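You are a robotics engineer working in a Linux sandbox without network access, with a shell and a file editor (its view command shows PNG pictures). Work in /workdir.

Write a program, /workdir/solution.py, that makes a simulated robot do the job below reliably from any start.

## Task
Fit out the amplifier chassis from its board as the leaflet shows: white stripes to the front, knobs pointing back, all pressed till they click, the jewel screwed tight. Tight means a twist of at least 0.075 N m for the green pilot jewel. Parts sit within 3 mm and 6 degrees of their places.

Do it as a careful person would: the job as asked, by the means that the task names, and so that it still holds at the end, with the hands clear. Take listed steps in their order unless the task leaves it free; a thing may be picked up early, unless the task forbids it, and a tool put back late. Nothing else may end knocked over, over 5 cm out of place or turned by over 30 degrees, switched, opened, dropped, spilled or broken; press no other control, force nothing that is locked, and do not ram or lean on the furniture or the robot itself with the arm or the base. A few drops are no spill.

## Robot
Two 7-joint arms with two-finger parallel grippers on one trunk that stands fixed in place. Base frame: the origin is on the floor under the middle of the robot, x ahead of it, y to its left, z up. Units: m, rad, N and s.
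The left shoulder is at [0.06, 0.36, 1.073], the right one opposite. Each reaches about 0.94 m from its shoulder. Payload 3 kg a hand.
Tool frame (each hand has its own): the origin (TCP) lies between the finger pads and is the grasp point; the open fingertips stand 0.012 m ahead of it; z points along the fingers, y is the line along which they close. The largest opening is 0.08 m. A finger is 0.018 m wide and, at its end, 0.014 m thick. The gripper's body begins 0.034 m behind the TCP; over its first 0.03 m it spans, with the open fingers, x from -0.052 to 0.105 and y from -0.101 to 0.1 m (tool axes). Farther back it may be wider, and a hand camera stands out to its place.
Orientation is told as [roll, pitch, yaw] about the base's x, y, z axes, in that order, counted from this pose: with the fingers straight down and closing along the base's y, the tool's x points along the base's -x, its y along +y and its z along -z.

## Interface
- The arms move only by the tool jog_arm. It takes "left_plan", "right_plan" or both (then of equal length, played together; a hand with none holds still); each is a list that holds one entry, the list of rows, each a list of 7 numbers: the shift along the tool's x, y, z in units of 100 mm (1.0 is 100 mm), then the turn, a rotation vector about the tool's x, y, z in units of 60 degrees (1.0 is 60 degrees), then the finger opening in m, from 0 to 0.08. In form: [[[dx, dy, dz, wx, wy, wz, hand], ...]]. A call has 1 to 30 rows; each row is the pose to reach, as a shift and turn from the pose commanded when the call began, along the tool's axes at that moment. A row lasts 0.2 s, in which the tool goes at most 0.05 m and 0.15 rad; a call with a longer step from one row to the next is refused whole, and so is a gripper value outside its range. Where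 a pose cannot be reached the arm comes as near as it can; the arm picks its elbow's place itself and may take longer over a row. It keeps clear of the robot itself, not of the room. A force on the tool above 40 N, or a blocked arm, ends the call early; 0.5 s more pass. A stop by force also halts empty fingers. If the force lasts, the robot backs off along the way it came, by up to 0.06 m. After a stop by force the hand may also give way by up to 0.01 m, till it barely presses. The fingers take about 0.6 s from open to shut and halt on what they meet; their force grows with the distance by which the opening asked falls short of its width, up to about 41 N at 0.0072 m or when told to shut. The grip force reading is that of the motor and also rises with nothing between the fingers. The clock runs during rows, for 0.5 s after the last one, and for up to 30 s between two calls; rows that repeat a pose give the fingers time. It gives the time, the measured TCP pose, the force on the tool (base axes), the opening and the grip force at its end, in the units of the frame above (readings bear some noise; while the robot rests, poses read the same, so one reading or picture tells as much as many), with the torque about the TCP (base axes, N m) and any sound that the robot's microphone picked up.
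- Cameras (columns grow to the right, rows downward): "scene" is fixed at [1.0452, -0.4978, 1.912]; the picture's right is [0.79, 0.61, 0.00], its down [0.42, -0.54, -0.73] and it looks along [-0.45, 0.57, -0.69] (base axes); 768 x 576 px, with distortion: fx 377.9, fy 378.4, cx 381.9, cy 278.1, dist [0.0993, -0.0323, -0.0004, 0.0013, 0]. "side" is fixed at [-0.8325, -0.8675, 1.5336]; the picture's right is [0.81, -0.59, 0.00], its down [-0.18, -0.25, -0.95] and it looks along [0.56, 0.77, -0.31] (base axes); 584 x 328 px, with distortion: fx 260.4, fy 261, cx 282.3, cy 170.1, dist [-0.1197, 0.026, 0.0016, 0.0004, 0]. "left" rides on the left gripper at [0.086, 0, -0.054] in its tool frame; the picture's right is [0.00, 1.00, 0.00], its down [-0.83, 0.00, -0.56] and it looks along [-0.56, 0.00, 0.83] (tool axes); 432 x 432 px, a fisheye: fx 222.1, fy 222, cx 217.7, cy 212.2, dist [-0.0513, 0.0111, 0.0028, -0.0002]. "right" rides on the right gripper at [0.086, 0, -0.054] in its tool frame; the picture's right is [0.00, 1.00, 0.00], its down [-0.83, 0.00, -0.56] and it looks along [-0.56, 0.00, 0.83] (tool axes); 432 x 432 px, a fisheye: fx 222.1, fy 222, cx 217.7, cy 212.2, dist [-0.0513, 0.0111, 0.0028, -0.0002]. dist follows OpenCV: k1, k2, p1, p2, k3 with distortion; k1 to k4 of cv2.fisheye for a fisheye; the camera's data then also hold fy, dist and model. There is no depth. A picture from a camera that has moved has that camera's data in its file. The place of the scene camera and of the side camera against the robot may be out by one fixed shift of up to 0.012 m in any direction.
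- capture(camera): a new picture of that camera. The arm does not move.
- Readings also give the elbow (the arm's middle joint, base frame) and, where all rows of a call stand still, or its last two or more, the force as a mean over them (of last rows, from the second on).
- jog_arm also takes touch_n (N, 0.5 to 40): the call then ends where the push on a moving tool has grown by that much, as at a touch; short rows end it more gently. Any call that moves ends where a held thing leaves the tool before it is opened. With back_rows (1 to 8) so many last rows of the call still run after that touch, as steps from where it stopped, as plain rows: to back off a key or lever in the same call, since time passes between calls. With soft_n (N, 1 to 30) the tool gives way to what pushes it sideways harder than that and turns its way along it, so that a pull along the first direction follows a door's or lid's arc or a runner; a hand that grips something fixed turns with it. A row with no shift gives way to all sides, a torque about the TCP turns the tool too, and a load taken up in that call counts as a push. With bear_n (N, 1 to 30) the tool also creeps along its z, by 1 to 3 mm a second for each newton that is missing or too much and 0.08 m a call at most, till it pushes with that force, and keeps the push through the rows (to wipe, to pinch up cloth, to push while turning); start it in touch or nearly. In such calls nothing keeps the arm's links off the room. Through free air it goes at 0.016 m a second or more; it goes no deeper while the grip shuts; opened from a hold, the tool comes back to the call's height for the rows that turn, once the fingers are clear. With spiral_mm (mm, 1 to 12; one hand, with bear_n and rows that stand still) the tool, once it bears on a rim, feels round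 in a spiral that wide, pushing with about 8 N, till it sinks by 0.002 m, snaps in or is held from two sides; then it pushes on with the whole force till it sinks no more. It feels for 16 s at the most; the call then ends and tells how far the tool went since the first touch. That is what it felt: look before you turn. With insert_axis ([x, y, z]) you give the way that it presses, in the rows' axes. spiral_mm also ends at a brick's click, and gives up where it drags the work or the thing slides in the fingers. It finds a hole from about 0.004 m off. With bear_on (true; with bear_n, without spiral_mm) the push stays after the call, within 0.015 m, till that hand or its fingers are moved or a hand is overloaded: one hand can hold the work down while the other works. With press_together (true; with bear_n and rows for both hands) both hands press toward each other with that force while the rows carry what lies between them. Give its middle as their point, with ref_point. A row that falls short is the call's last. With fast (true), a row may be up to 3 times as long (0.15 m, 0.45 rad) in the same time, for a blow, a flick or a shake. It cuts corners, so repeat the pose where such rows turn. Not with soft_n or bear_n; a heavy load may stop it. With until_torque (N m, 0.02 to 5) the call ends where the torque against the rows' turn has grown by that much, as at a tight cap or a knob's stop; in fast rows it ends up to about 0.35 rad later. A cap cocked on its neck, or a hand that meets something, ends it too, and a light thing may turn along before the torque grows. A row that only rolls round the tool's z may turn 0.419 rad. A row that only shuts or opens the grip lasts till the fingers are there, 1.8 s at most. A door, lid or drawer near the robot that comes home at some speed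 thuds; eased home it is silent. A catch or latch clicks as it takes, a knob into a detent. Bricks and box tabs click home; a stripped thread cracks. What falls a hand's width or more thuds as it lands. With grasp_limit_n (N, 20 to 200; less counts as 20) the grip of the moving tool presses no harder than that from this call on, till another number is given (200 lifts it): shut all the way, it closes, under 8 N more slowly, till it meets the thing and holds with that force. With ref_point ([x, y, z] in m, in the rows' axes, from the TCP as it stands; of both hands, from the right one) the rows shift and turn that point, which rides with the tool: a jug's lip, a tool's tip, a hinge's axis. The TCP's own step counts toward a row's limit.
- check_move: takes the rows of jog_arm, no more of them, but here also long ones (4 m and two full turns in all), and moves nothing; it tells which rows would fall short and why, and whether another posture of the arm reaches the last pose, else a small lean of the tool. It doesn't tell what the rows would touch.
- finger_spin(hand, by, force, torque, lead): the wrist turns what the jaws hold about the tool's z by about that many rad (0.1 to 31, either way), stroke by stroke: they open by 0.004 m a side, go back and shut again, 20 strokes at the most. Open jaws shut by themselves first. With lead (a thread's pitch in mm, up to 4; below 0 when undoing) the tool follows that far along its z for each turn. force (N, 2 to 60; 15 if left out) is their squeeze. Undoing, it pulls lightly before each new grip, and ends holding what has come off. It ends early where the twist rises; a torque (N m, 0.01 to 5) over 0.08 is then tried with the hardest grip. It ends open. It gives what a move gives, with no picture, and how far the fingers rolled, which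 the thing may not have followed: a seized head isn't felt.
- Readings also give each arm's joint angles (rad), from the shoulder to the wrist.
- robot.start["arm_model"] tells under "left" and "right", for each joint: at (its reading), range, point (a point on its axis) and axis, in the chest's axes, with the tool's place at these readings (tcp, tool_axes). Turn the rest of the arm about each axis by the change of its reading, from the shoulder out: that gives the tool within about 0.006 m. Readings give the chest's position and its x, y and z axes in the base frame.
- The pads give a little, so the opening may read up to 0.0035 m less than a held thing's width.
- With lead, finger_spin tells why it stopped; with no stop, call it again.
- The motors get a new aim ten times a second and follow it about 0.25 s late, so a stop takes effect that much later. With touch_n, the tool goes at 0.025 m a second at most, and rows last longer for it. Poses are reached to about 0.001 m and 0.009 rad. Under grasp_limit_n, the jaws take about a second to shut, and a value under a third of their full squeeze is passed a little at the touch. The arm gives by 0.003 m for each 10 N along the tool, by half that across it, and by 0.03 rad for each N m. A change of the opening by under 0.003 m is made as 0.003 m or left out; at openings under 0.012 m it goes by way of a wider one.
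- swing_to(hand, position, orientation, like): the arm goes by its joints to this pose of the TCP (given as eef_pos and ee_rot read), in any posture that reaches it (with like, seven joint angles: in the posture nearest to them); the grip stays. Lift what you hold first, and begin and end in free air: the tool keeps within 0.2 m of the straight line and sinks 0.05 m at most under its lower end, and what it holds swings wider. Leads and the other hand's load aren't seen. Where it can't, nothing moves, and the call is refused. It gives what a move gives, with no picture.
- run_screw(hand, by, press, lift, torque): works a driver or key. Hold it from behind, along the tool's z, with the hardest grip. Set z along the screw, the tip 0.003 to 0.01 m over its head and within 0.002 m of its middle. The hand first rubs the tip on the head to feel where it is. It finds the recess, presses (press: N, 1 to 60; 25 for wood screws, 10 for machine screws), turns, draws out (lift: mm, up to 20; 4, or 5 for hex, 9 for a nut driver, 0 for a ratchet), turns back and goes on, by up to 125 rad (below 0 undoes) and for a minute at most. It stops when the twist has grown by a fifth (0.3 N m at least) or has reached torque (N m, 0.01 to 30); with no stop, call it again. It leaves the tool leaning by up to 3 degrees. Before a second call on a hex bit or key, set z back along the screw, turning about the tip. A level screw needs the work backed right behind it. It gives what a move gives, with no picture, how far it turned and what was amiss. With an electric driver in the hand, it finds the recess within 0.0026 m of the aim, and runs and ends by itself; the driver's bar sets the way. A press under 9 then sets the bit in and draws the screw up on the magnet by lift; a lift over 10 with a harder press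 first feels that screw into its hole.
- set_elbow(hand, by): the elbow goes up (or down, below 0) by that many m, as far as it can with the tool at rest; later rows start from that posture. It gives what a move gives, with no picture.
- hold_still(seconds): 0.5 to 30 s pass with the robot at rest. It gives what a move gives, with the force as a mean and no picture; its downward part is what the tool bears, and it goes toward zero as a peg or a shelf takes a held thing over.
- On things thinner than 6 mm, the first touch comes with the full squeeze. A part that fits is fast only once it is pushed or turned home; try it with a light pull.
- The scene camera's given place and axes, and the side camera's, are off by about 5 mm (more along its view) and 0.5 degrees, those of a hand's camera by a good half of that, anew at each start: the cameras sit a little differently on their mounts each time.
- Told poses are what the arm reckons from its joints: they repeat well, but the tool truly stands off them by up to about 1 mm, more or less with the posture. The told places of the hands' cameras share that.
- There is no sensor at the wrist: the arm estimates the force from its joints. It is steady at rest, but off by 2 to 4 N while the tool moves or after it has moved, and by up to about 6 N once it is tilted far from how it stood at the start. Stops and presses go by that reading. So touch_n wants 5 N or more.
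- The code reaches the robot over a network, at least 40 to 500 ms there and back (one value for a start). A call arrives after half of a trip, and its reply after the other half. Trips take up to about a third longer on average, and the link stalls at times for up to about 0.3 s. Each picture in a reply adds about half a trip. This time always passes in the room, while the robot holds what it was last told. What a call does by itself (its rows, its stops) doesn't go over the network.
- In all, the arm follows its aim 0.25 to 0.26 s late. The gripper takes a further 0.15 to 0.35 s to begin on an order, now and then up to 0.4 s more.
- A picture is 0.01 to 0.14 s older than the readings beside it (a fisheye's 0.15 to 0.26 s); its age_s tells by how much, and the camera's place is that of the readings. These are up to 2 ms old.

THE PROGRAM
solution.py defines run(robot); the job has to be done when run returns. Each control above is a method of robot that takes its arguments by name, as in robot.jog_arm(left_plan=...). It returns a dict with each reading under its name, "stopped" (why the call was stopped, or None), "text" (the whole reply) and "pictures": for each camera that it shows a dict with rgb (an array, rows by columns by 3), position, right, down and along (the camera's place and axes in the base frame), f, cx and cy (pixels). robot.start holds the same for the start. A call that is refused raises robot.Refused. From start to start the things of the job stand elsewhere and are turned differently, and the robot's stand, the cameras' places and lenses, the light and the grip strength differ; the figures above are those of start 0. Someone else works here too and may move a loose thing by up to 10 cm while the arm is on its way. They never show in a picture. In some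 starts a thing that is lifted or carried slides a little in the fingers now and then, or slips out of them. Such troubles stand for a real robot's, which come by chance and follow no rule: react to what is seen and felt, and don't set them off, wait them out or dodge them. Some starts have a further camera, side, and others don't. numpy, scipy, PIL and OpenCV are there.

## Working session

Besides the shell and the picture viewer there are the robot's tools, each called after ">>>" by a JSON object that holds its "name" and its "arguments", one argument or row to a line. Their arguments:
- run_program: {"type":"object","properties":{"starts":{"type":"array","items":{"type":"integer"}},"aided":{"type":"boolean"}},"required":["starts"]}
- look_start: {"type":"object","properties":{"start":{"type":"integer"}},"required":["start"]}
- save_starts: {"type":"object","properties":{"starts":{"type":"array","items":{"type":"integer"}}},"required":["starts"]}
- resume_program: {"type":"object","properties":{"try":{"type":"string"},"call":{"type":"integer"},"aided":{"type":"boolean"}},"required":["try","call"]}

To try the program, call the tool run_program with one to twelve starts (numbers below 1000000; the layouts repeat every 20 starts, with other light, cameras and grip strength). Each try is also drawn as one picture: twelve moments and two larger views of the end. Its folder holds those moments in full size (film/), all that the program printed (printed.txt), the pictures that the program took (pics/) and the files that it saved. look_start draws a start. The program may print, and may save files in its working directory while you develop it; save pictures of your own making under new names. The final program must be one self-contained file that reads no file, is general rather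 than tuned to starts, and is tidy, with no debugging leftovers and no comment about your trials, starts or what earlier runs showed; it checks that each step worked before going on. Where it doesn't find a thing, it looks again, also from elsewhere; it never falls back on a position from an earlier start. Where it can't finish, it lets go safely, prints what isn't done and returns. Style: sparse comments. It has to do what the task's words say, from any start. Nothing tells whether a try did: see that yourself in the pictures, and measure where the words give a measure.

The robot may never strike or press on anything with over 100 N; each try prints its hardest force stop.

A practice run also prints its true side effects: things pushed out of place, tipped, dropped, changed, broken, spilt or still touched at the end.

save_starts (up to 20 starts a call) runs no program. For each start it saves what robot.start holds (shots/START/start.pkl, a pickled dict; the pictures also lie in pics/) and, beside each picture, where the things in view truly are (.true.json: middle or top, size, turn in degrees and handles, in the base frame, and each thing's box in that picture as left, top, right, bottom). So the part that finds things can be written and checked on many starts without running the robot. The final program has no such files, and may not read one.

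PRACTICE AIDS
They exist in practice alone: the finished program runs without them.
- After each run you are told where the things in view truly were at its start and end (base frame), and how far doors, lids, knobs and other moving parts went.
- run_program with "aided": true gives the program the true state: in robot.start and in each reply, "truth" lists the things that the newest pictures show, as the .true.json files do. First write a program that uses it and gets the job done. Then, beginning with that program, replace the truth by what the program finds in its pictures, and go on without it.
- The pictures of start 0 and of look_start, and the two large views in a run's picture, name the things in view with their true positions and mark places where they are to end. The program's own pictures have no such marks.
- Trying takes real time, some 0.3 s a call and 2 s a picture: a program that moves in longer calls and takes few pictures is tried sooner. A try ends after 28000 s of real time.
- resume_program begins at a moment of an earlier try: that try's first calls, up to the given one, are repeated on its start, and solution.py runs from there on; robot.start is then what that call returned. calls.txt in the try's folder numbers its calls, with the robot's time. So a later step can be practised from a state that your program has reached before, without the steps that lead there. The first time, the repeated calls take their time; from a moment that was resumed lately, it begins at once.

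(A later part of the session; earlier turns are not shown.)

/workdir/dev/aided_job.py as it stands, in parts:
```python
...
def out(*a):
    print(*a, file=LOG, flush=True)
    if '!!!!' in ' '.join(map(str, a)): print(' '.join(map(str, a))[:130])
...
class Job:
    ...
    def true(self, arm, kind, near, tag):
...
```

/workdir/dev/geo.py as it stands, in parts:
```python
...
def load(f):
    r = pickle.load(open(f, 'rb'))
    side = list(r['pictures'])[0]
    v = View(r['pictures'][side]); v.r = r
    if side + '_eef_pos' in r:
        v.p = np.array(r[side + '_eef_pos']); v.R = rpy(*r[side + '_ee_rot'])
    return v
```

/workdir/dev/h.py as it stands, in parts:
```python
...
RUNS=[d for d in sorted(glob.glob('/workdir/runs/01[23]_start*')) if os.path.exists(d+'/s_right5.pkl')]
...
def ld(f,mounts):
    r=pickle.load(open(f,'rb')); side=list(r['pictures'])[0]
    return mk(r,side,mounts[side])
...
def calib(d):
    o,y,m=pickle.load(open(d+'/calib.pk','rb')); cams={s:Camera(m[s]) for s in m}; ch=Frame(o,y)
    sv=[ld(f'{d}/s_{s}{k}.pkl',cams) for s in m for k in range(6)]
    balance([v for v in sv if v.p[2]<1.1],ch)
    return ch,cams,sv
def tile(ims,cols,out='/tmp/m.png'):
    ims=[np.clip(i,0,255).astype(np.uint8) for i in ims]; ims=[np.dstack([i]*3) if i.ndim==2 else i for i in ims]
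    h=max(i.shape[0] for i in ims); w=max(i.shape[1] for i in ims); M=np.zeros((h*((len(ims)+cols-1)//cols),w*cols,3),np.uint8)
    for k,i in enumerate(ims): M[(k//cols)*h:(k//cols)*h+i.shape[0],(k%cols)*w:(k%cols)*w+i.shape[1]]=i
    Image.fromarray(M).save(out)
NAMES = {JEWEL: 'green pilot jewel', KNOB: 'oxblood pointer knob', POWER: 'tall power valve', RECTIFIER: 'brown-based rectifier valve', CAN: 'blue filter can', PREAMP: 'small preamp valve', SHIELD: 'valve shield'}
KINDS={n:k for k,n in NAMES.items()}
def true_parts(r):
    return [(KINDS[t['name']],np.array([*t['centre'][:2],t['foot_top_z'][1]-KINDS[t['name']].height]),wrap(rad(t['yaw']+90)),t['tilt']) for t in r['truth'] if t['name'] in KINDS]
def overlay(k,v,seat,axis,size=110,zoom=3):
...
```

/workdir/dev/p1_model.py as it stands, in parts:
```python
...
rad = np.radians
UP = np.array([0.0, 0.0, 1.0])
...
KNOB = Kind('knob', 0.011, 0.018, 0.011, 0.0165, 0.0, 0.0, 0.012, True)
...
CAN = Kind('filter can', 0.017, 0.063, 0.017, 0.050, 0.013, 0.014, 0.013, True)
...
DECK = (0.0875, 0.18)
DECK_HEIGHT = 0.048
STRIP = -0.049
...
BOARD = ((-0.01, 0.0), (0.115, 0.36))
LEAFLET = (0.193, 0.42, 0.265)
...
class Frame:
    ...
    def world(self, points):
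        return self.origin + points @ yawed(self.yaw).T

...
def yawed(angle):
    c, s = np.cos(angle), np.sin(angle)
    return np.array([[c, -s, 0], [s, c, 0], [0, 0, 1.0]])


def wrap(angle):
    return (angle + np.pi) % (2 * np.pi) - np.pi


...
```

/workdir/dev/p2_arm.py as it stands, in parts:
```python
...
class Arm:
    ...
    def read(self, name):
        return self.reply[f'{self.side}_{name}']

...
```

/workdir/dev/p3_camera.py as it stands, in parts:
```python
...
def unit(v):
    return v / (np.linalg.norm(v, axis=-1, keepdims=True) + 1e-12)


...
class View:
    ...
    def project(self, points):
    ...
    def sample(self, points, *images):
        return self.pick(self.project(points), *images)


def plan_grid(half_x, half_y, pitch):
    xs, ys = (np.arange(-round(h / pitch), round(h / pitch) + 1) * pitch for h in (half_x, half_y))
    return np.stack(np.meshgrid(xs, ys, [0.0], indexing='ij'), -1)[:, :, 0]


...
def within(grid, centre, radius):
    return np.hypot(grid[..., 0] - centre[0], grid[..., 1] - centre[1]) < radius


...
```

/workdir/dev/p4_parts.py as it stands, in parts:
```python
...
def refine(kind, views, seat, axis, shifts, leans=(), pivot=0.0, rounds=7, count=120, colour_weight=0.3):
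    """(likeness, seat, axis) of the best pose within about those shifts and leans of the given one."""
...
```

```bash
cd /workdir/dev; cat >> p4_parts.py <<'E'


def ring(axis, angles):
    """Directions round the axis; on an upright part 0 is to the back."""
    across = unit(np.cross(axis, [1.0, 0, 0]))
    return np.outer(np.cos(angles), np.cross(across, axis)) + np.outer(np.sin(angles), across)


def pointer(view, seat, axis):
    """(turn, weight) of a knob's yellow pointer."""
    grid = plan_grid(0.012, 0.012, 0.0003)
    grid = grid[within(grid, (0, 0), 0.012)][:, :2]
    tones, valid = view.sample(seat + KNOB.height * axis + grid @ ring(axis, np.array([0, np.pi / 2])), view.tones, view.valid)
    tones = tones - view.camera.grey
    yellow = np.minimum(-tones[:, 1], 1.2) - tones[:, 0] + 0.4 * tones[:, 2]
    peak = np.percentile(yellow[within(grid, (0, 0), 0.009)], 98)
    weight = np.clip((yellow - peak) / (peak - np.median(yellow[within(grid, (0, 0), 0.009)])) + 0.5, 0, 1) * within(grid, (0, 0), 0.0098)
    if valid.min() < 1 or weight.sum() < 10:
        return 0.0, 0.0
    middle = np.average(grid, 0, weight)
    spread, ways = np.linalg.eigh(np.cov(grid.T, aweights=weight))
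    way = ways[:, 1] * np.sign(ways[:, 1] @ middle)
    return np.arctan2(way[1], way[0]), (spread[1] > 3 * spread[0]) * 0.01 / ((view.eye - seat) ** 2).sum()


def stripe(kind, view, seat, axis):
    """(turn, weight) of a valve's or the can's white stripe."""
    angles = rad(np.arange(0, 360, 2))
    heights = np.linspace(0.012, 0.05, 12) if kind is CAN else np.linspace(0.004, 0.017, 8)
    radial = ring(axis, angles)
    points = seat + heights[:, None, None] * axis + kind.radius * radial
    tones, valid = view.sample(points, view.tones, view.valid)
    tones = tones - view.camera.grey
    white = np.median(tones[..., 2] - np.abs(tones[..., :2]).sum(-1), 0)
    to_eye = view.eye - points.mean(0)
    facing = (radial * unit(to_eye - np.outer(to_eye @ axis, axis))).sum(-1)
    flank = np.maximum(np.roll(white, 9), np.roll(white, -9))
    ridge = np.where((facing > 0.45) & (valid.mean(0) > 0.7), white - flank, 0)
    k = ridge.argmax()
    if ridge[k] < 0.5:
        return 0.0, 0.0
    near = np.arange(k - 9, k + 10)
    bright = np.maximum(white.take(near, mode='wrap') - white[k] + 0.6 * ridge[k], 0)
    return wrap(rad(2 * np.average(near, weights=bright)) + np.pi), min(ridge[k], 1.2) * facing[k] ** 2 * 0.02 / (to_eye[k] ** 2).sum()


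def read_turn(kind, view, seat, axis):
    """The mark is read against the outline in the same picture, so that the camera's own error drops out."""
    sideways = unit(np.cross(axis, view.eye - seat))
    if kind is KNOB:
        return pointer(view, refine(kind, [view], seat, axis, 0.0007 * np.eye(3)[:2], rounds=4, count=60)[1], axis)
    _, seat, axis = refine(kind, [view], seat, axis, [0.0007 * sideways], [0.008 * sideways], rounds=4, count=60)
    return stripe(kind, view, seat, axis)
E
cat > /tmp/a4.py <<'E'
import sys; sys.path.insert(0,'/workdir/dev')
from h import *
from collections import defaultdict
res=defaultdict(list)
for d in RUNS:
    ch,cams,sv=calib(d)
    vs=[(f's{i}',sv[i]) for i in (0,1,2,4)]
    for f in sorted(glob.glob(d+'/v0*.pkl'))[:40]:
        v=ld(f,cams)
        if v.r['tag'] in('hover','done','lifted'): vs.append((v.r['tag'],v))
    for tag,v in vs:
        for k,seat,turn,tilt in true_parts(v.r):
            if not k.keyed or tilt>1: continue
            if tag[0]!='s' and (k.name!=v.r['kind'] or np.linalg.norm((seat-v.p)[:2])>0.02): continue
            t,w=read_turn(k,v,seat,UP)
            res[k.name,tag,round(seat[1],1) if tag[0]!='s' else round(seat[1],2)].append((np.degrees(wrap(t-turn)),w))
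for key in sorted(res):
    a=np.array(res[key]); g=a[a[:,1]>0]
    print(key,len(a),len(g),*( [f'med {np.median(g[:,0]):.1f} sd {g[:,0].std():.1f} max {np.abs(g[:,0]).max():.1f} w {g[:,1].mean():.2f}'] if len(g) else []))
E
python /tmp/a4.py
```

```text
('filter can', 'done', np.float64(0.2)) 14 13 med -2.0 sd 1.6 max 6.5 w 0.68
('filter can', 'hover', np.float64(0.4)) 16 15 med -1.8 sd 0.9 max 2.9 w 0.53
('filter can', 'lifted', np.float64(0.4)) 15 14 med -2.0 sd 0.7 max 2.8 w 1.23
('filter can', 's0', np.float64(0.36)) 15 15 med 1.8 sd 1.6 max 5.8 w 0.17
('filter can', 's1', np.float64(0.36)) 15 15 med -0.6 sd 0.3 max 0.9 w 0.60
('filter can', 's2', np.float64(0.36)) 15 13 med -2.3 sd 1.9 max 4.8 w 0.09
('filter can', 's4', np.float64(0.36)) 15 5 med 0.3 sd 3.1 max 5.5 w 0.06
('knob', 'done', np.float64(-0.1)) 14 14 med 1.1 sd 2.1 max 4.1 w 0.64
('knob', 'done', np.float64(0.0)) 15 14 med -0.6 sd 12.0 max 31.4 w 0.65
('knob', 'hover', np.float64(0.3)) 17 15 med -0.6 sd 1.8 max 5.3 w 0.58
('knob', 'hover', np.float64(0.4)) 14 5 med 1.1 sd 2.3 max 3.6 w 0.57
('knob', 'lifted', np.float64(0.3)) 16 0
('knob', 'lifted', np.float64(0.4)) 13 0
('knob', 's0', np.float64(0.29)) 15 0
('knob', 's0', np.float64(0.36)) 15 0
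('knob', 's1', np.float64(0.29)) 15 15 med -0.7 sd 0.7 max 2.1 w 0.21
('knob', 's1', np.float64(0.36)) 15 14 med -0.1 sd 1.1 max 2.2 w 0.20
('knob', 's2', np.float64(0.29)) 15 15 med 0.1 sd 0.9 max 2.4 w 0.19
('knob', 's2', np.float64(0.36)) 15 8 med -2.7 sd 3.9 max 12.9 w 0.15
('knob', 's4', np.float64(0.29)) 15 0
('knob', 's4', np.float64(0.36)) 15 1 med -20.3 sd 0.0 max 20.3 w 0.10
('power valve', 'done', np.float64(0.0)) 13 13 med 5.8 sd 1.8 max 8.2 w 0.20
('power valve', 'done', np.float64(0.1)) 15 0
('power valve', 'done', np.float64(0.3)) 14 0
('power valve', 'hover', np.float64(0.3)) 30 14 med 6.7 sd 2.7 max 10.7 w 0.15
('power valve', 'hover', np.float64(0.4)) 16 0
('power valve', 'lifted', np.float64(0.3)) 29 14 med 7.3 sd 1.8 max 8.3 w 0.35
('power valve', 'lifted', np.float64(0.4)) 15 0
('power valve', 's0', np.float64(0.29)) 15 14 med -0.4 sd 1.2 max 3.5 w 0.10
('power valve', 's0', np.float64(0.36)) 15 0
('power valve', 's1', np.float64(0.29)) 15 15 med 1.4 sd 0.8 max 2.8 w 0.34
('power valve', 's1', np.float64(0.36)) 15 15 med -2.0 sd 1.5 max 4.5 w 0.13
('power valve', 's2', np.float64(0.29)) 15 15 med -1.3 sd 1.2 max 3.0 w 0.44
('power valve', 's2', np.float64(0.36)) 15 0
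('power valve', 's4', np.float64(0.29)) 15 15 med -4.0 sd 1.4 max 5.8 w 0.16
('power valve', 's4', np.float64(0.36)) 15 0
('rectifier', 'done', np.float64(0.1)) 15 15 med 0.2 sd 1.2 max 2.7 w 1.01
('rectifier', 'hover', np.float64(0.3)) 16 16 med 0.1 sd 0.5 max 1.1 w 0.91
('rectifier', 'lifted', np.float64(0.3)) 15 15 med 0.1 sd 0.4 max 1.2 w 1.75
('rectifier', 's0', np.float64(0.29)) 15 13 med -2.9 sd 2.1 max 7.0 w 0.05
('rectifier', 's1', np.float64(0.29)) 15 15 med -2.1 sd 1.6 max 4.3 w 0.52
('rectifier', 's2', np.float64(0.29)) 15 0
('rectifier', 's4', np.float64(0.29)) 15 0
```

```bash
cd /workdir/dev; cat > /tmp/a5.py <<'E'
import sys; sys.path.insert(0,'/workdir/dev')
from h import *
ims=[]
for d in RUNS[::2]:
    ch,cams,sv=calib(d)
    vs=[]
    for f in sorted(glob.glob(d+'/v0*.pkl'))[:20]:
        v=ld(f,cams)
        if v.r['tag'] in('hover','done','lifted') and v.r['kind']=='knob': vs.append(v)
    for v in vs[:6]:
        k,seat,turn,tilt=min((t for t in true_parts(v.r) if t[0] is KNOB),key=lambda t:np.linalg.norm((t[1]-v.p)[:2]))
        _,s,_=refine(k,[v],seat,UP,0.0007*np.eye(3)[:2],rounds=4,count=60)
        im=v.sample(s+UP*KNOB.height+plan_grid(0.016,0.016,0.0002),v.rgb)[0][::-1,::-1]*1.5
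        t,w=pointer(v,s,UP)
        im=np.clip(im,0,255).astype(np.uint8).copy(); cv2.putText(im,f"{v.r['tag']} {np.degrees(wrap(t-turn)):.0f} {w:.1f}",(2,12),0,0.45,(0,255,0)); ims.append(im)
tile(ims,12)
E
python /tmp/a5.py
```

```text
(no output)
```

View /tmp/m.png

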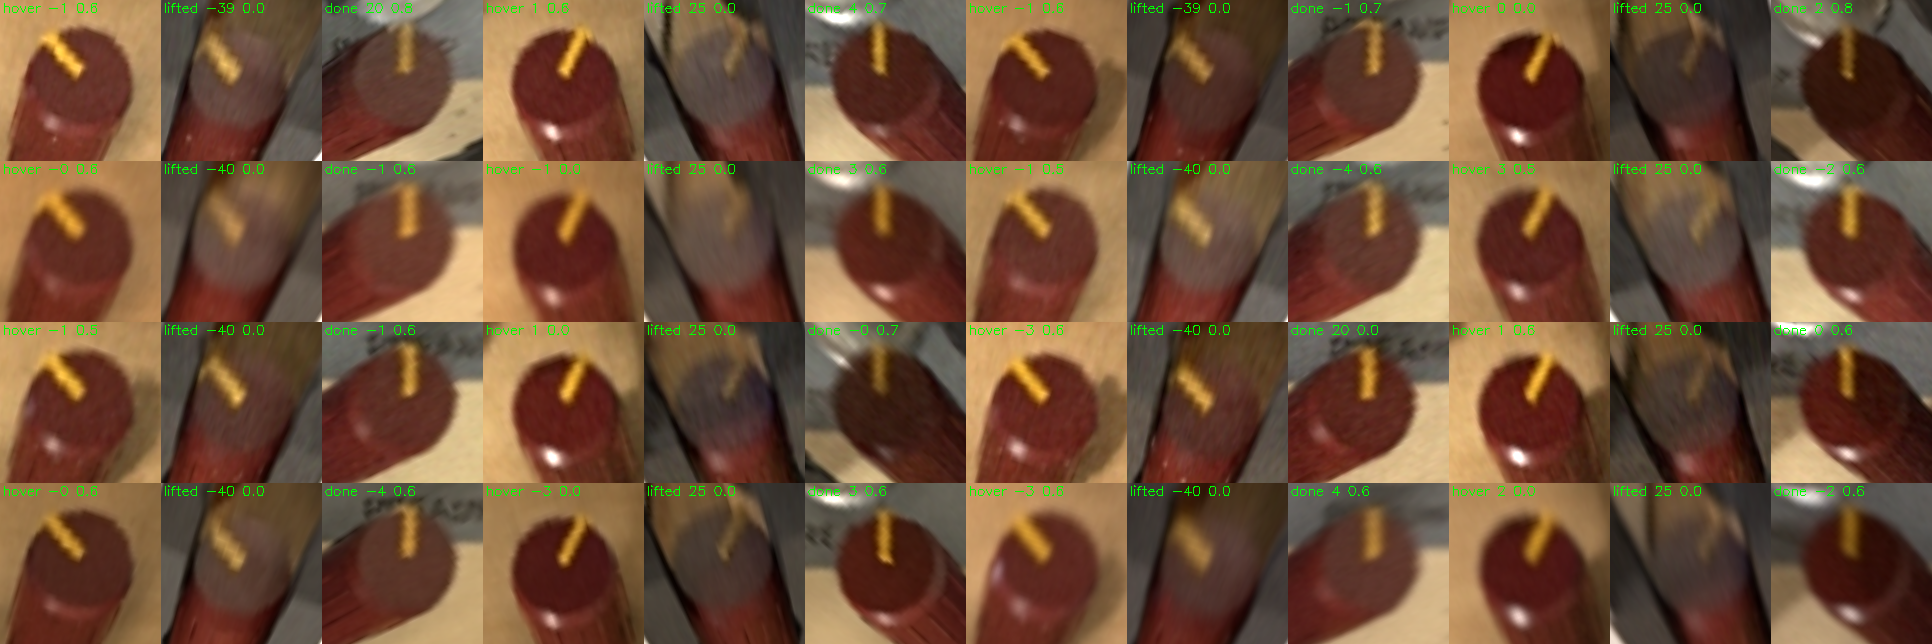

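```bash
cd /workdir/dev; python - <<'E'
s=open('p4_parts.py').read()
a=s.index('def pointer'); b=s.index('def stripe')
s=s[:a]+'''def pointer(view, seat, axis):
    """(turn, weight) of a knob's yellow pointer."""
    top = seat + (KNOB.height + 0.0003) * axis
    outward, sideways = np.linspace(0.002, 0.0085, 14), np.linspace(-0.0024, 0.0024, 25)

    def yellow(points):
        tones, valid = view.sample(points, view.tones, view.valid)
        return (tones @ [-1.0, -1.0, 0.4]) * (valid.min() > 0.99)

    angles = rad(np.arange(0, 360, 4))
    rays = np.median(yellow(top + outward[:, None, None] * ring(axis, angles)), 0)
    turn = angles[rays.argmax()]
    if rays.max() - np.median(rays) < 0.5:
        return 0.0, 0.0
    for _ in range(3):
        along, across = ring(axis, turn + np.array([0, np.pi / 2]))
        band = yellow(top + outward[:, None, None] * along + sideways[:, None] * across)
        band = np.maximum(band - (band.max(1, keepdims=True) + np.median(rays)) / 2, 1e-9)
        slope, offset = np.polyfit(outward, band @ sideways / band.sum(1), 1)
        turn, top = turn + slope, top + offset * across
    return wrap(turn), 0.01 * max(unit(view.eye - top) @ axis, 0) ** 2 / ((view.eye - top) ** 2).sum()


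'''+s[b:]
s=s.replace("* axis + kind.radius * radial","* axis + (kind.radius + 0.0009) * radial").replace("facing[k] ** 2 * 0.02","facing[k] ** 4 * 0.02")
open('p4_parts.py','w').write(s)
E
python /tmp/a4.py | grep -v ' 0$'
```

```text
('filter can', 'done', np.float64(0.2)) 14 14 med 0.9 sd 1.3 max 2.9 w 0.46
('filter can', 'hover', np.float64(0.4)) 16 16 med 1.3 sd 0.9 max 2.7 w 0.34
('filter can', 'lifted', np.float64(0.4)) 15 14 med 1.0 sd 0.5 max 2.1 w 0.88
('filter can', 's0', np.float64(0.36)) 15 15 med 1.9 sd 1.5 max 5.7 w 0.17
('filter can', 's1', np.float64(0.36)) 15 15 med 0.5 sd 0.3 max 1.1 w 0.56
('filter can', 's2', np.float64(0.36)) 15 15 med 1.6 sd 1.7 max 5.3 w 0.05
('filter can', 's4', np.float64(0.36)) 15 13 med 0.7 sd 3.6 max 6.0 w 0.03
('knob', 'done', np.float64(-0.1)) 14 14 med 1.1 sd 1.7 max 5.1 w 0.24
('knob', 'done', np.float64(0.0)) 15 13 med -1.8 sd 1.3 max 5.5 w 0.24
('knob', 'hover', np.float64(0.3)) 17 17 med -1.8 sd 1.5 max 5.4 w 0.26
('knob', 'hover', np.float64(0.4)) 14 14 med 1.4 sd 1.3 max 4.0 w 0.26
('knob', 's0', np.float64(0.29)) 15 15 med -2.3 sd 2.0 max 5.8 w 0.07
('knob', 's0', np.float64(0.36)) 15 15 med 3.4 sd 4.4 max 13.5 w 0.05
('knob', 's1', np.float64(0.29)) 15 15 med -0.2 sd 0.5 max 1.3 w 0.24
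('knob', 's1', np.float64(0.36)) 15 15 med -0.4 sd 1.0 max 1.8 w 0.22
('knob', 's2', np.float64(0.29)) 15 15 med -0.1 sd 0.5 max 1.1 w 0.21
('knob', 's2', np.float64(0.36)) 15 15 med -1.7 sd 0.9 max 3.7 w 0.12
('knob', 's4', np.float64(0.29)) 15 15 med 3.4 sd 2.0 max 8.4 w 0.09
('knob', 's4', np.float64(0.36)) 15 13 med -5.7 sd 3.6 max 13.9 w 0.04
('power valve', 'done', np.float64(0.0)) 13 13 med 0.9 sd 1.4 max 2.6 w 0.11
('power valve', 'hover', np.float64(0.3)) 30 14 med 1.6 sd 2.2 max 5.1 w 0.09
('power valve', 'lifted', np.float64(0.3)) 29 14 med 2.1 sd 1.5 max 3.1 w 0.16
('power valve', 's0', np.float64(0.29)) 15 14 med -1.0 sd 1.1 max 3.7 w 0.10
('power valve', 's1', np.float64(0.29)) 15 15 med -0.2 sd 0.7 max 1.8 w 0.28
('power valve', 's1', np.float64(0.36)) 15 15 med 1.4 sd 1.3 max 3.7 w 0.08
('power valve', 's2', np.float64(0.29)) 15 15 med -0.7 sd 1.1 max 2.0 w 0.42
('power valve', 's4', np.float64(0.29)) 15 15 med -1.6 sd 1.3 max 3.2 w 0.12
('rectifier', 'done', np.float64(0.1)) 15 15 med 0.2 sd 1.0 max 2.2 w 1.01
('rectifier', 'hover', np.float64(0.3)) 16 16 med 0.2 sd 0.5 max 1.2 w 0.92
('rectifier', 'lifted', np.float64(0.3)) 15 15 med 0.1 sd 0.5 max 1.1 w 1.77
('rectifier', 's0', np.float64(0.29)) 15 14 med -0.6 sd 2.0 max 4.3 w 0.02
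('rectifier', 's1', np.float64(0.29)) 15 15 med -1.1 sd 1.5 max 3.4 w 0.48
```

```bash
cd /workdir/dev; cat > /tmp/a6.py <<'E'
import sys; sys.path.insert(0,'/workdir/dev')
from h import *
from collections import defaultdict
res=defaultdict(list); K={k.name:k for k in NAMES}; ims=[]
for d in RUNS:
    ch,cams,sv=calib(d)
    for f in sorted(glob.glob(d+'/v0*.pkl')):
        r=pickle.load(open(f,'rb'))
        if r['tag'] not in('lifted','over'): continue
        v=ld(f,cams); k=K[r['kind']]
        if r[v.side+'_width']<k.waist: continue
        ts=[t for t in r['truth'] if t['name']==NAMES[k] and np.linalg.norm(np.array(t['centre'])-v.p)<0.05]
        if not ts: continue
        t=min(ts,key=lambda t:np.linalg.norm((np.array(t['centre'])-v.p)[:2]))
        fw=unit(np.cross(v.R[:,1],UP))
        sc,s,a=refine(k,[v],v.p-UP*k.grip,UP,[0.0012*fw,0.002*UP,0.0005*v.R[:,1]],[0.02*fw],pivot=k.grip)
        mid=s+a*(k.height-k.pins)/2
        e=(mid-t['centre'])*1000; e0=(v.p-UP*k.grip+UP*(k.height-k.pins)/2-t['centre'])*1000
        res[k.name,r['tag']].append([e@fw,e@v.R[:,1],e[2],np.degrees(a@fw),sc,e0@fw,e0@v.R[:,1],e0[2],t['tilt']])
        if t['tilt']>2 or abs(e0[2])>3: print(f[-22:],k.name,np.array(res[k.name,r['tag']][-1]))
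        if d==RUNS[4] and r['tag']=='over': ims.append(overlay(k,v,s,a))
for key in sorted(res):
    a=np.array(res[key]); print(key,len(a),'med',np.median(a,0)[:8],'sd',a.std(0)[:5],'min',a[:,4].min().round(2))
tile(ims,5)
E
python /tmp/a6.py
```

```text
s/013_start11/v011.pkl knob [-1.07  0.83  0.1  -0.96  0.55 -2.44  0.37  1.2   5.  ]
s/013_start15/v046.pkl preamp valve [-2.05 -0.72  3.49  0.1   0.7   0.1  -0.38 11.5   1.  ]
s/013_start15/v047.pkl preamp valve [-1.92 -1.63  0.97  2.19  0.73 -0.71 -0.86 11.1   2.  ]
('filter can', 'lifted') 15 med [ 0.65  0.49  0.34 -0.74  0.72 -0.16  0.17 -0.2 ] sd [0.49 0.56 0.37 0.29 0.03] min 0.67
('filter can', 'over') 15 med [ 0.76  0.56  0.02 -0.84  0.69  0.24  0.12 -0.5 ] sd [0.56 0.66 0.37 0.3  0.02] min 0.65
('jewel', 'lifted') 30 med [ 0.12  0.64  0.17 -0.56  0.6   0.    0.14  0.2 ] sd [0.59 0.66 0.54 0.54 0.04] min 0.53
('jewel', 'over') 30 med [ 0.28  0.45  0.15 -0.47  0.56  0.05  0.    0.1 ] sd [0.97 0.73 0.58 0.57 0.03] min 0.51
('knob', 'lifted') 29 med [-0.56  0.39  0.34  0.88  0.53 -0.18  0.02  0.2 ] sd [0.89 0.59 0.78 0.94 0.03] min 0.48
('knob', 'over') 29 med [ 0.39  0.32 -0.05  1.35  0.55  0.   -0.    0.1 ] sd [1.   0.68 0.56 0.79 0.04] min 0.47
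('power valve', 'lifted') 44 med [ 0.48  0.26 -1.56 -0.96  0.68  0.11 -0.1  -0.15] sd [0.94 0.81 1.24 0.76 0.03] min 0.55
('power valve', 'over') 42 med [-0.1   0.24 -1.06 -0.61  0.68 -0.06 -0.   -0.15] sd [1.   0.74 1.29 0.74 0.03] min 0.62
('preamp valve', 'lifted') 45 med [-0.39  0.46 -0.15  0.73  0.65 -0.1  -0.09  0.  ] sd [0.96 0.7  1.25 0.83 0.04] min 0.56
('preamp valve', 'over') 45 med [ 0.08  0.42 -0.7   0.87  0.63  0.06  0.08 -0.  ] sd [0.81 0.56 0.86 0.9  0.05] min 0.53
('rectifier', 'lifted') 15 med [-0.19  0.42  0.34  0.94  0.53 -0.18 -0.02 -0.3 ] sd [0.6  0.77 0.71 0.59 0.02] min 0.48
('rectifier', 'over') 15 med [-0.03  0.52 -0.06  0.89  0.54 -0.1  -0.   -0.4 ] sd [0.59 0.6  0.6  0.46 0.02] min 0.49
('shield', 'lifted') 45 med [ 1.08  0.17 -0.65  1.19  0.62  0.19  0.08  0.  ] sd [0.58 0.56 0.45 0.32 0.03] min 0.55
('shield', 'over') 44 med [ 1.29  0.16 -0.78  1.26  0.64  0.33  0.11 -0.05] sd [0.61 0.58 0.49 0.5  0.05] min 0.56
```

View /tmp/m.png

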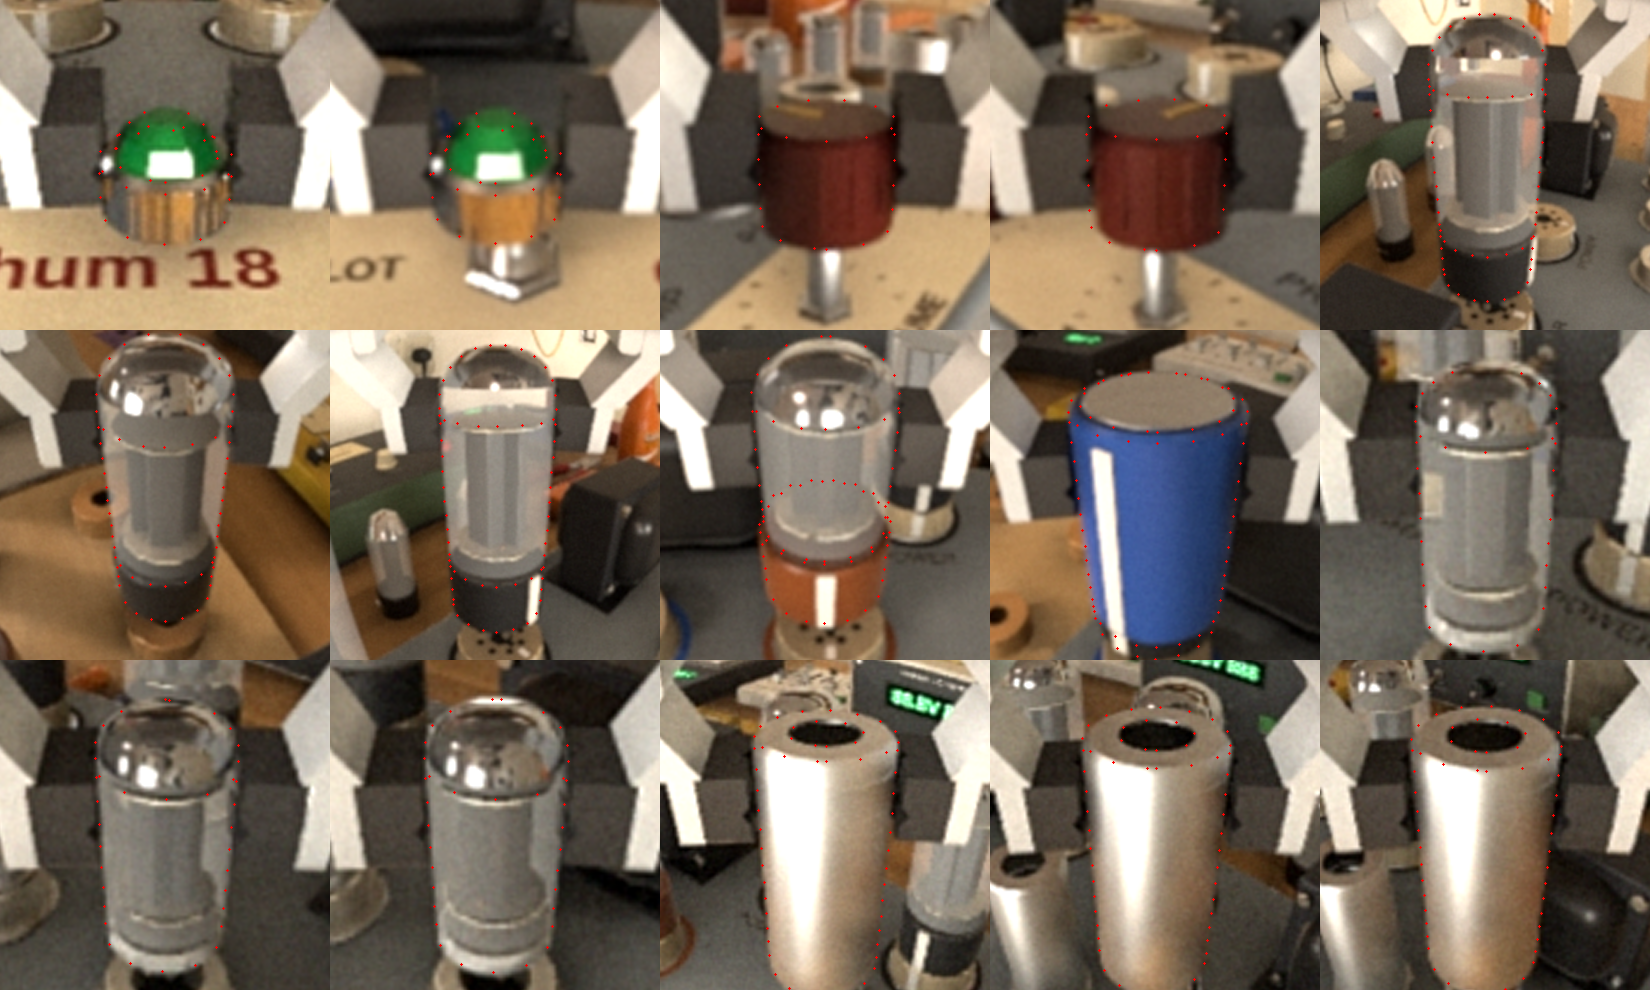

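```bash
cd /workdir/dev; cat > /tmp/a7.py <<'E'
import sys,json; sys.path.insert(0,'/workdir/dev')
from h import *
from collections import defaultdict
seen=defaultdict(list)
for s in range(20):
    got={}
    for f in glob.glob(f'/workdir/shots/{s}/**/*.true.json',recursive=True):
        t=json.load(open(f)); t=t if isinstance(t,list) else t['things']
        for x in t: got[(x['name'],tuple(np.round(x['centre'],2)))]=x
    for x in got.values():
        if x['name'] in KINDS or 'chassis' in x['name'] or 'board' in x['name']: continue
        seen[x['name']].append((s,x))
for n,l in seen.items():
    c=np.array([x['centre'] for _,x in l]); print(n,len(l),'x',c[:,0].min(),c[:,0].max(),'y',c[:,1].min(),c[:,1].max(),'size',l[0][1]['size'],'top',max(x['foot_top_z'][1] for _,x in l))
print([(s,x['centre'][:2],x['yaw']) for s,x in seen['amplifier leaflet']])
ims=[]
for d in RUNS[:12]:
    ch,cams,sv=calib(d); g=plan_grid(0.22,0.62,0.002)+[0.80,0.08,0.885]
    im=np.where(g[...,1:2]>0.05,sv[0].sample(g,sv[0].rgb)[0],sv[6].sample(g,sv[6].rgb)[0]); ims.append(im[::-1,::-1])
tile(ims,3)
E
python /tmp/a7.py
```

```text
amplifier leaflet 1 x 0.737 0.737 y 0.646 0.646 size [0.42, 0.193, 0.265] top 1.145Traceback (most recent call last):
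  File "/tmp/a7.py", line 14, in <module>
    c=np.array([x['centre'] for _,x in l]); print(n,len(l),'x',c[:,0].min(),c[:,0].max(),'y',c[:,1].min(),c[:,1].max(),'size',l[0][1]['size'],'top',max(x['foot_top_z'][1] for _,x in l))
                                                                                                                              ~~~~~~~^^^^^^^^
KeyError: 'size'
```

View /tmp/m.png

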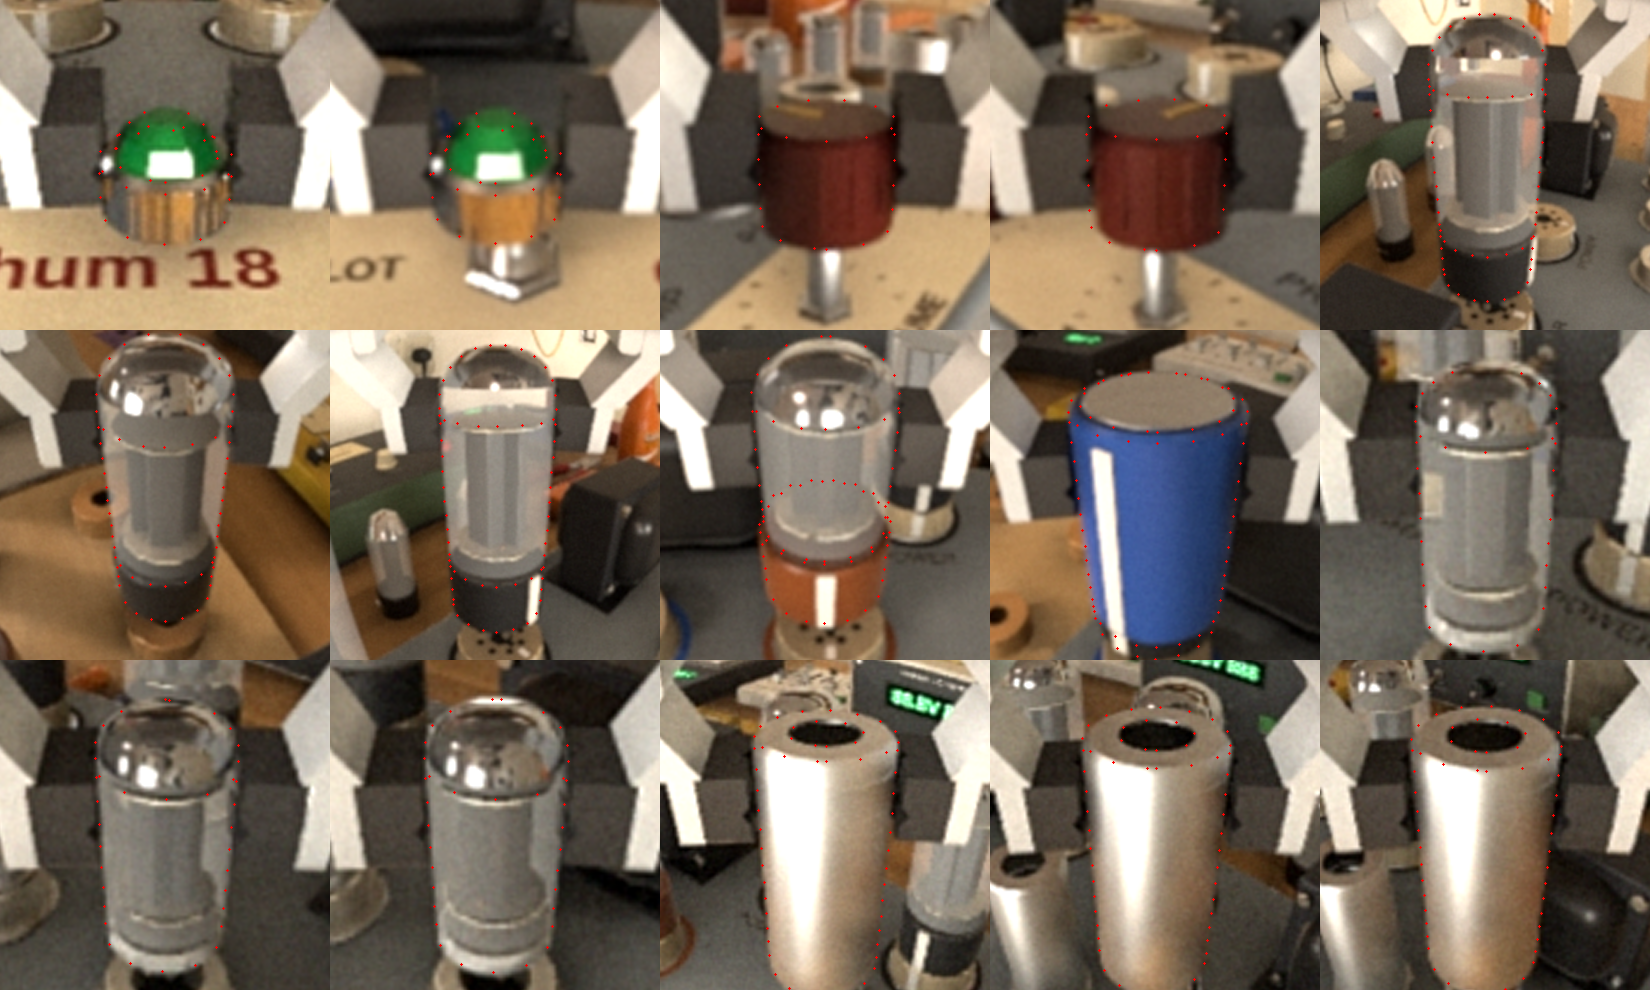

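```bash
cd /workdir/dev; python - <<'E'
s=open('/tmp/a7.py').read()
s=s.replace("l[0][1]['size']","l[0][1].get('size')").replace("x['foot_top_z'][1]","x.get('foot_top_z',[0,0])[1]").replace("x['yaw']","x.get('yaw')")
open('/tmp/a7.py','w').write(s)
E
python /tmp/a7.py; grep -l leaflet /workdir/shots/*/pics/*.true.json | wc -l
```

```text
amplifier leaflet 1 x 0.737 0.737 y 0.646 0.646 size [0.42, 0.193, 0.265] top 1.145
flux cleaner spray trigger 12 x 0.955 0.955 y -0.39 -0.389 size None top 0
pedal enclosure 1 x 0.925 0.925 y -0.24 -0.24 size [0.06, 0.112, 0.031] top 0.911
[(0, [0.737, 0.646], -91.0)]
4
```

View /tmp/m.png

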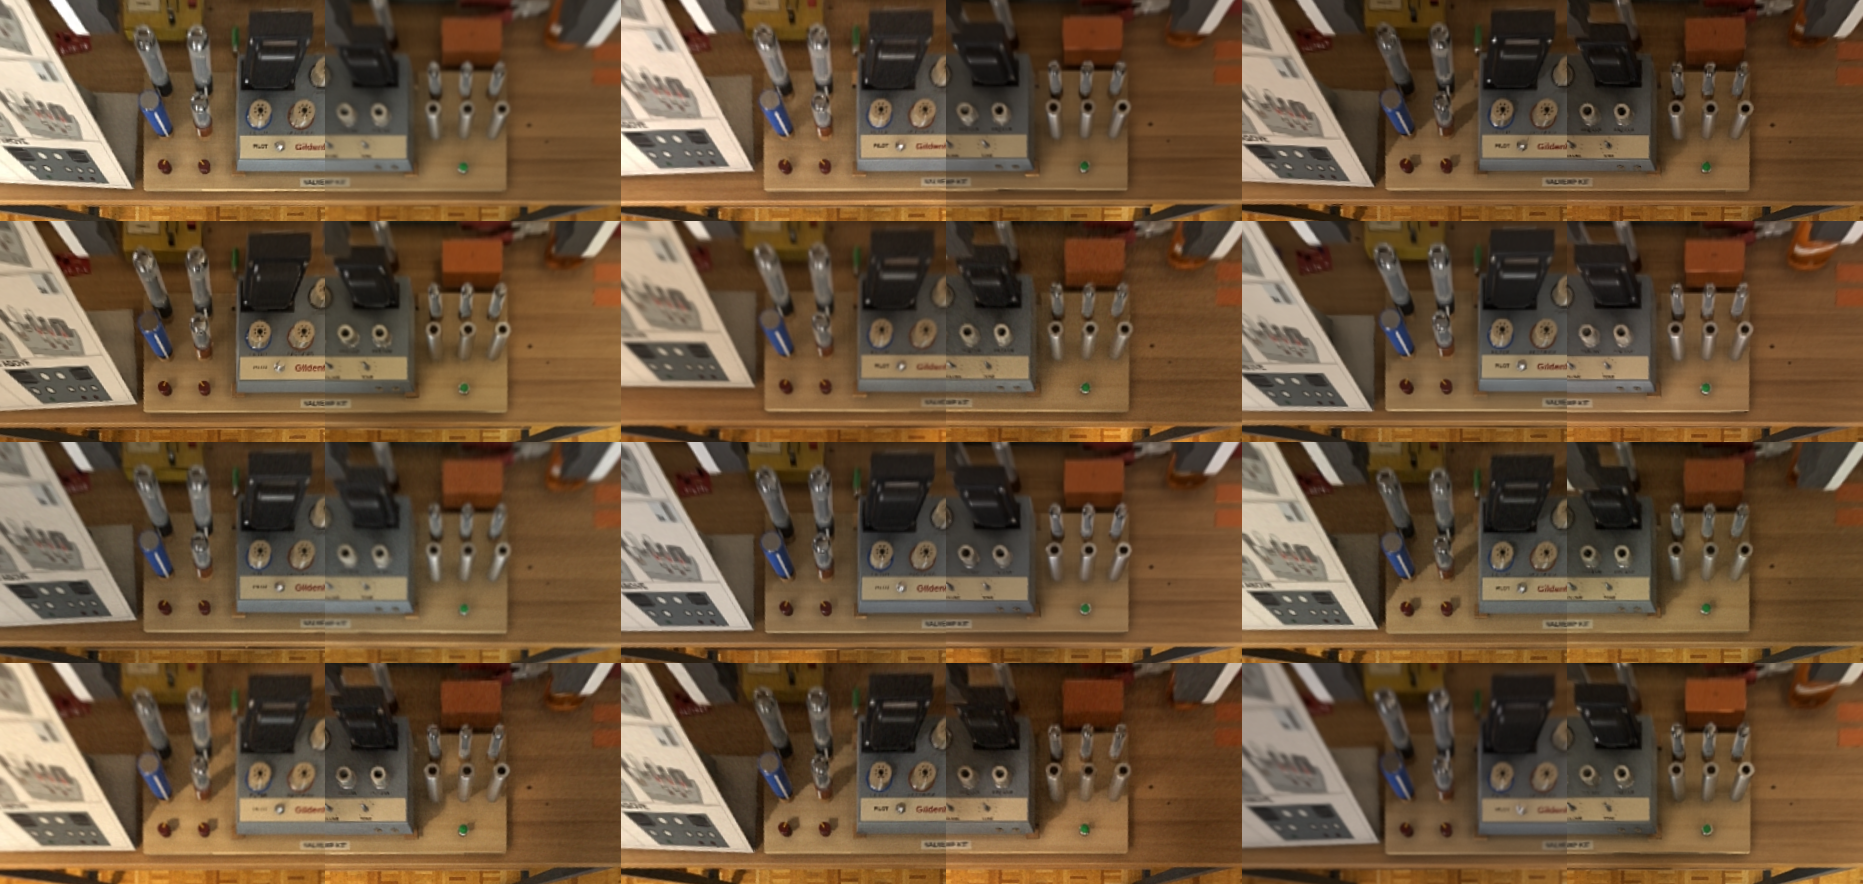

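```bash
cd /workdir; ls shots/3 shots/3/pics; python - <<'E'
import json,glob,pickle
for s in (0,1,2,3):
  for f in sorted(glob.glob(f'/workdir/shots/{s}/pics/*.true.json')):
    t=json.load(open(f)); t=t if isinstance(t,list) else t['things']
    print(f[-30:],len(t),[(x['name'],x.get('centre')) for x in t if not any(w in x['name'] for w in('valve','knob','jewel','can','chassis','board'))])
import collections
c=collections.defaultdict(list)
for f in glob.glob('/workdir/runs/01[23]*/s_*.pkl'):
    for x in pickle.load(open(f,'rb'))['truth']:
        if not any(w in x['name'] for w in('knob','jewel','can','chassis','board','shield','tall power','small preamp','based')): c[x['name']].append((f.split('/')[3][4:],tuple(x.get('centre',())),x.get('yaw'),tuple(x.get('size',())),tuple(x.get('foot_top_z',()))))
for n,l in c.items(): print(n,len(l),sorted(set(l))[:(16 if 'leaf' in n else 2)])
E
```

```text
shots/3:
pics
start.pkl

shots/3/pics:
000_left.json
000_left.png
000_left.true.json
000_right.json
000_right.png
000_right.true.json
000_scene.json
000_scene.png
000_scene.true.json
000_side.json
000_side.png
000_side.true.json
hots/0/pics/000_left.true.json 16 [('amplifier leaflet', [0.737, 0.646, 1.013])]
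ots/0/pics/000_right.true.json 16 [('amplifier leaflet', [0.737, 0.646, 1.013])]
ots/0/pics/000_scene.true.json 16 [('amplifier leaflet', [0.737, 0.646, 1.013])]
hots/0/pics/000_side.true.json 16 [('amplifier leaflet', [0.737, 0.646, 1.013])]
hots/1/pics/000_left.true.json 16 [('flux cleaner spray trigger', [0.955, -0.39, 1.06]), ('pedal enclosure', [0.925, -0.24, 0.895])]
ots/1/pics/000_right.true.json 16 [('flux cleaner spray trigger', [0.955, -0.39, 1.06]), ('pedal enclosure', [0.925, -0.24, 0.895])]
ots/1/pics/000_scene.true.json 16 [('flux cleaner spray trigger', [0.955, -0.39, 1.06]), ('pedal enclosure', [0.925, -0.24, 0.895])]
hots/1/pics/000_side.true.json 16 [('flux cleaner spray trigger', [0.955, -0.39, 1.06]), ('pedal enclosure', [0.925, -0.24, 0.895])]
hots/2/pics/000_left.true.json 13 []
ots/2/pics/000_right.true.json 13 []
ots/2/pics/000_scene.true.json 13 []
hots/2/pics/000_side.true.json 13 []
hots/3/pics/000_left.true.json 16 [('flux cleaner spray trigger', [0.955, -0.389, 1.06])]
ots/3/pics/000_right.true.json 16 [('flux cleaner spray trigger', [0.955, -0.389, 1.06])]
ots/3/pics/000_scene.true.json 16 [('flux cleaner spray trigger', [0.955, -0.389, 1.06])]
hots/3/pics/000_side.true.json 16 [('flux cleaner spray trigger', [0.955, -0.389, 1.06])]
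rechargeable cell 93 [('start1', (0.935, 0.15, 0.887), -172.0, (0.05, 0.014, 0.013), (0.88, 0.893)), ('start1', (0.935, 0.19, 0.887), -176.0, (0.05, 0.014, 0.013), (0.88, 0.893))]
cell tester test button 20 [('start1', (0.985, 0.313, 0.909), None, (), ()), ('start10', (0.985, 0.313, 0.909), None, (), ())]
amplifier valve 99 [('start1', (0.94, -0.08, 0.921), 180.0, (0.032, 0.03, 0.082), (0.88, 0.962)), ('start1', (0.94, 0.0, 0.921), 180.0, (0.032, 0.03, 0.082), (0.88, 0.962))]
pedal enclosure 33 [('start1', (0.925, -0.24, 0.895), 180.0, (0.06, 0.112, 0.031), (0.88, 0.911)), ('start10', (0.925, -0.24, 0.895), 180.0, (0.06, 0.112, 0.031), (0.88, 0.911))]
flux cleaner spray trigger 43 [('start1', (0.955, -0.39, 1.06), None, (), ()), ('start10', (0.955, -0.39, 1.06), None, (), ())]
tester bay spring contact 16 [('start1', (0.959, 0.35, 0.912), None, (), ()), ('start10', (0.959, 0.35, 0.912), None, (), ())]
pliers 14 [('start1', (0.992, -0.307, 0.888), -87.0, (0.173, 0.04, 0.016), (0.878, 0.897)), ('start13', (0.992, -0.307, 0.888), -87.0, (0.173, 0.04, 0.016), (0.878, 0.897))]
flux cleaner spray 3 [('start1', (0.955, -0.42, 0.992), -90.0, (0.099, 0.052, 0.225), (0.88, 1.105)), ('start2', (0.955, -0.42, 0.992), -90.0, (0.099, 0.052, 0.225), (0.88, 1.105))]
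```

```bash
cd /workdir/dev; cat >> p4_parts.py <<'E'


def spot_leaflet(views, chassis):
    """(contrast, frame) of the white panel that leans beside the board."""
    depth, width, height = LEAFLET
    ups, acrosses = np.linspace(0.02, 0.98, 20), np.linspace(0.02, 0.5, 8)

    def outline(sign, inset):
        up, across = np.r_[ups, 0 * acrosses + inset / height], np.r_[0 * ups + inset / width, acrosses]
        return np.c_[(up - 0.5) * depth, sign * (across - 0.5) * width, up * height]

    found = []
    for sign in (1, -1):
        middles = chassis.world(plan_grid(0.14, 0.06, 0.003).reshape(-1, 1, 3) + [0, sign * (BOARD[1][1] + width / 2 + 0.04), -BENCH])
        for yaw in chassis.yaw + rad(np.arange(-12, 13, 1.5)):
            view = max(views, key=lambda v: sign * v.eye[1])
            (inner, seen), (outer, _) = (view.sample(middles + outline(sign, inset) @ yawed(yaw).T, view.tones, view.valid)
                                         for inset in (0.003, -0.003))
            contrast = (np.clip((inner - outer) @ [-1.0, 1.0, 1.0], -1, 1) * seen).mean(1)
            found.append((contrast.max(), Frame(middles[contrast.argmax(), 0], yaw)))
    return max(found, key=lambda f: f[0])
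E
sed -i 's/^DECK_HEIGHT = 0.048/DECK_HEIGHT, BENCH = 0.048, 0.063      # the deck over the board and over the bench/' p1_model.py
cat > /tmp/a8.py <<'E'
import sys; sys.path.insert(0,'/workdir/dev')
from h import *
ims=[]
for d in RUNS:
    ch,cams,sv=calib(d); t0=time.time()
    c,fr=spot_leaflet([sv[0],sv[6]],ch); print(d[-8:],round(c,2),fr.origin.round(3).tolist(),np.degrees(fr.yaw).round(1),round(time.time()-t0,1))
    if len(ims)<8:
      for v in (sv[0],sv[1]):
        im=v.rgb.astype(np.uint8).copy(); D,W,H=LEAFLET
        for t in np.linspace(0,1,30):
            for p in ([(t-.5)*D,-W/2,t*H],[-D/2,(t-.5)*W,0],[D/2,(t-.5)*W,H]): cv2.circle(im,tuple(v.project(fr.world(np.array(p))).round().astype(int)),1,(255,0,0),-1)
        ims.append(im)
tile(ims,4)
E
python /tmp/a8.py; grep -h "leaflet" /workdir/runs/013_start*/*.txt | head -5
```

```text
2_start1 0.61 [0.736, 0.655, 0.88] 2.8 0.8
2_start2 0.64 [0.766, 0.66, 0.88] 4.6 0.7
2_start3 0.64 [0.707, 0.639, 0.88] 2.8 0.7
2_start4 0.65 [0.736, 0.653, 0.88] 6.1 0.7
_start10 0.59 [0.78, 0.653, 0.88] 2.8 0.7
_start11 0.63 [0.728, 0.664, 0.88] 4.3 0.7
_start12 0.67 [0.75, 0.651, 0.88] 4.3 0.7
_start13 0.65 [0.735, 0.659, 0.88] 3.0 0.7
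_start15 0.67 [0.736, 0.65, 0.88] 3.1 0.7
_start16 0.66 [0.736, 0.651, 0.88] 3.1 0.9
3_start5 0.62 [0.707, 0.643, 0.88] 3.1 0.9
3_start6 0.59 [0.749, 0.648, 0.88] 3.0 0.9
3_start7 0.68 [0.752, 0.653, 0.88] 3.1 0.9
3_start8 0.62 [0.729, 0.66, 0.88] 2.9 0.8
3_start9 0.59 [0.774, 0.645, 0.88] 2.8 0.8
```

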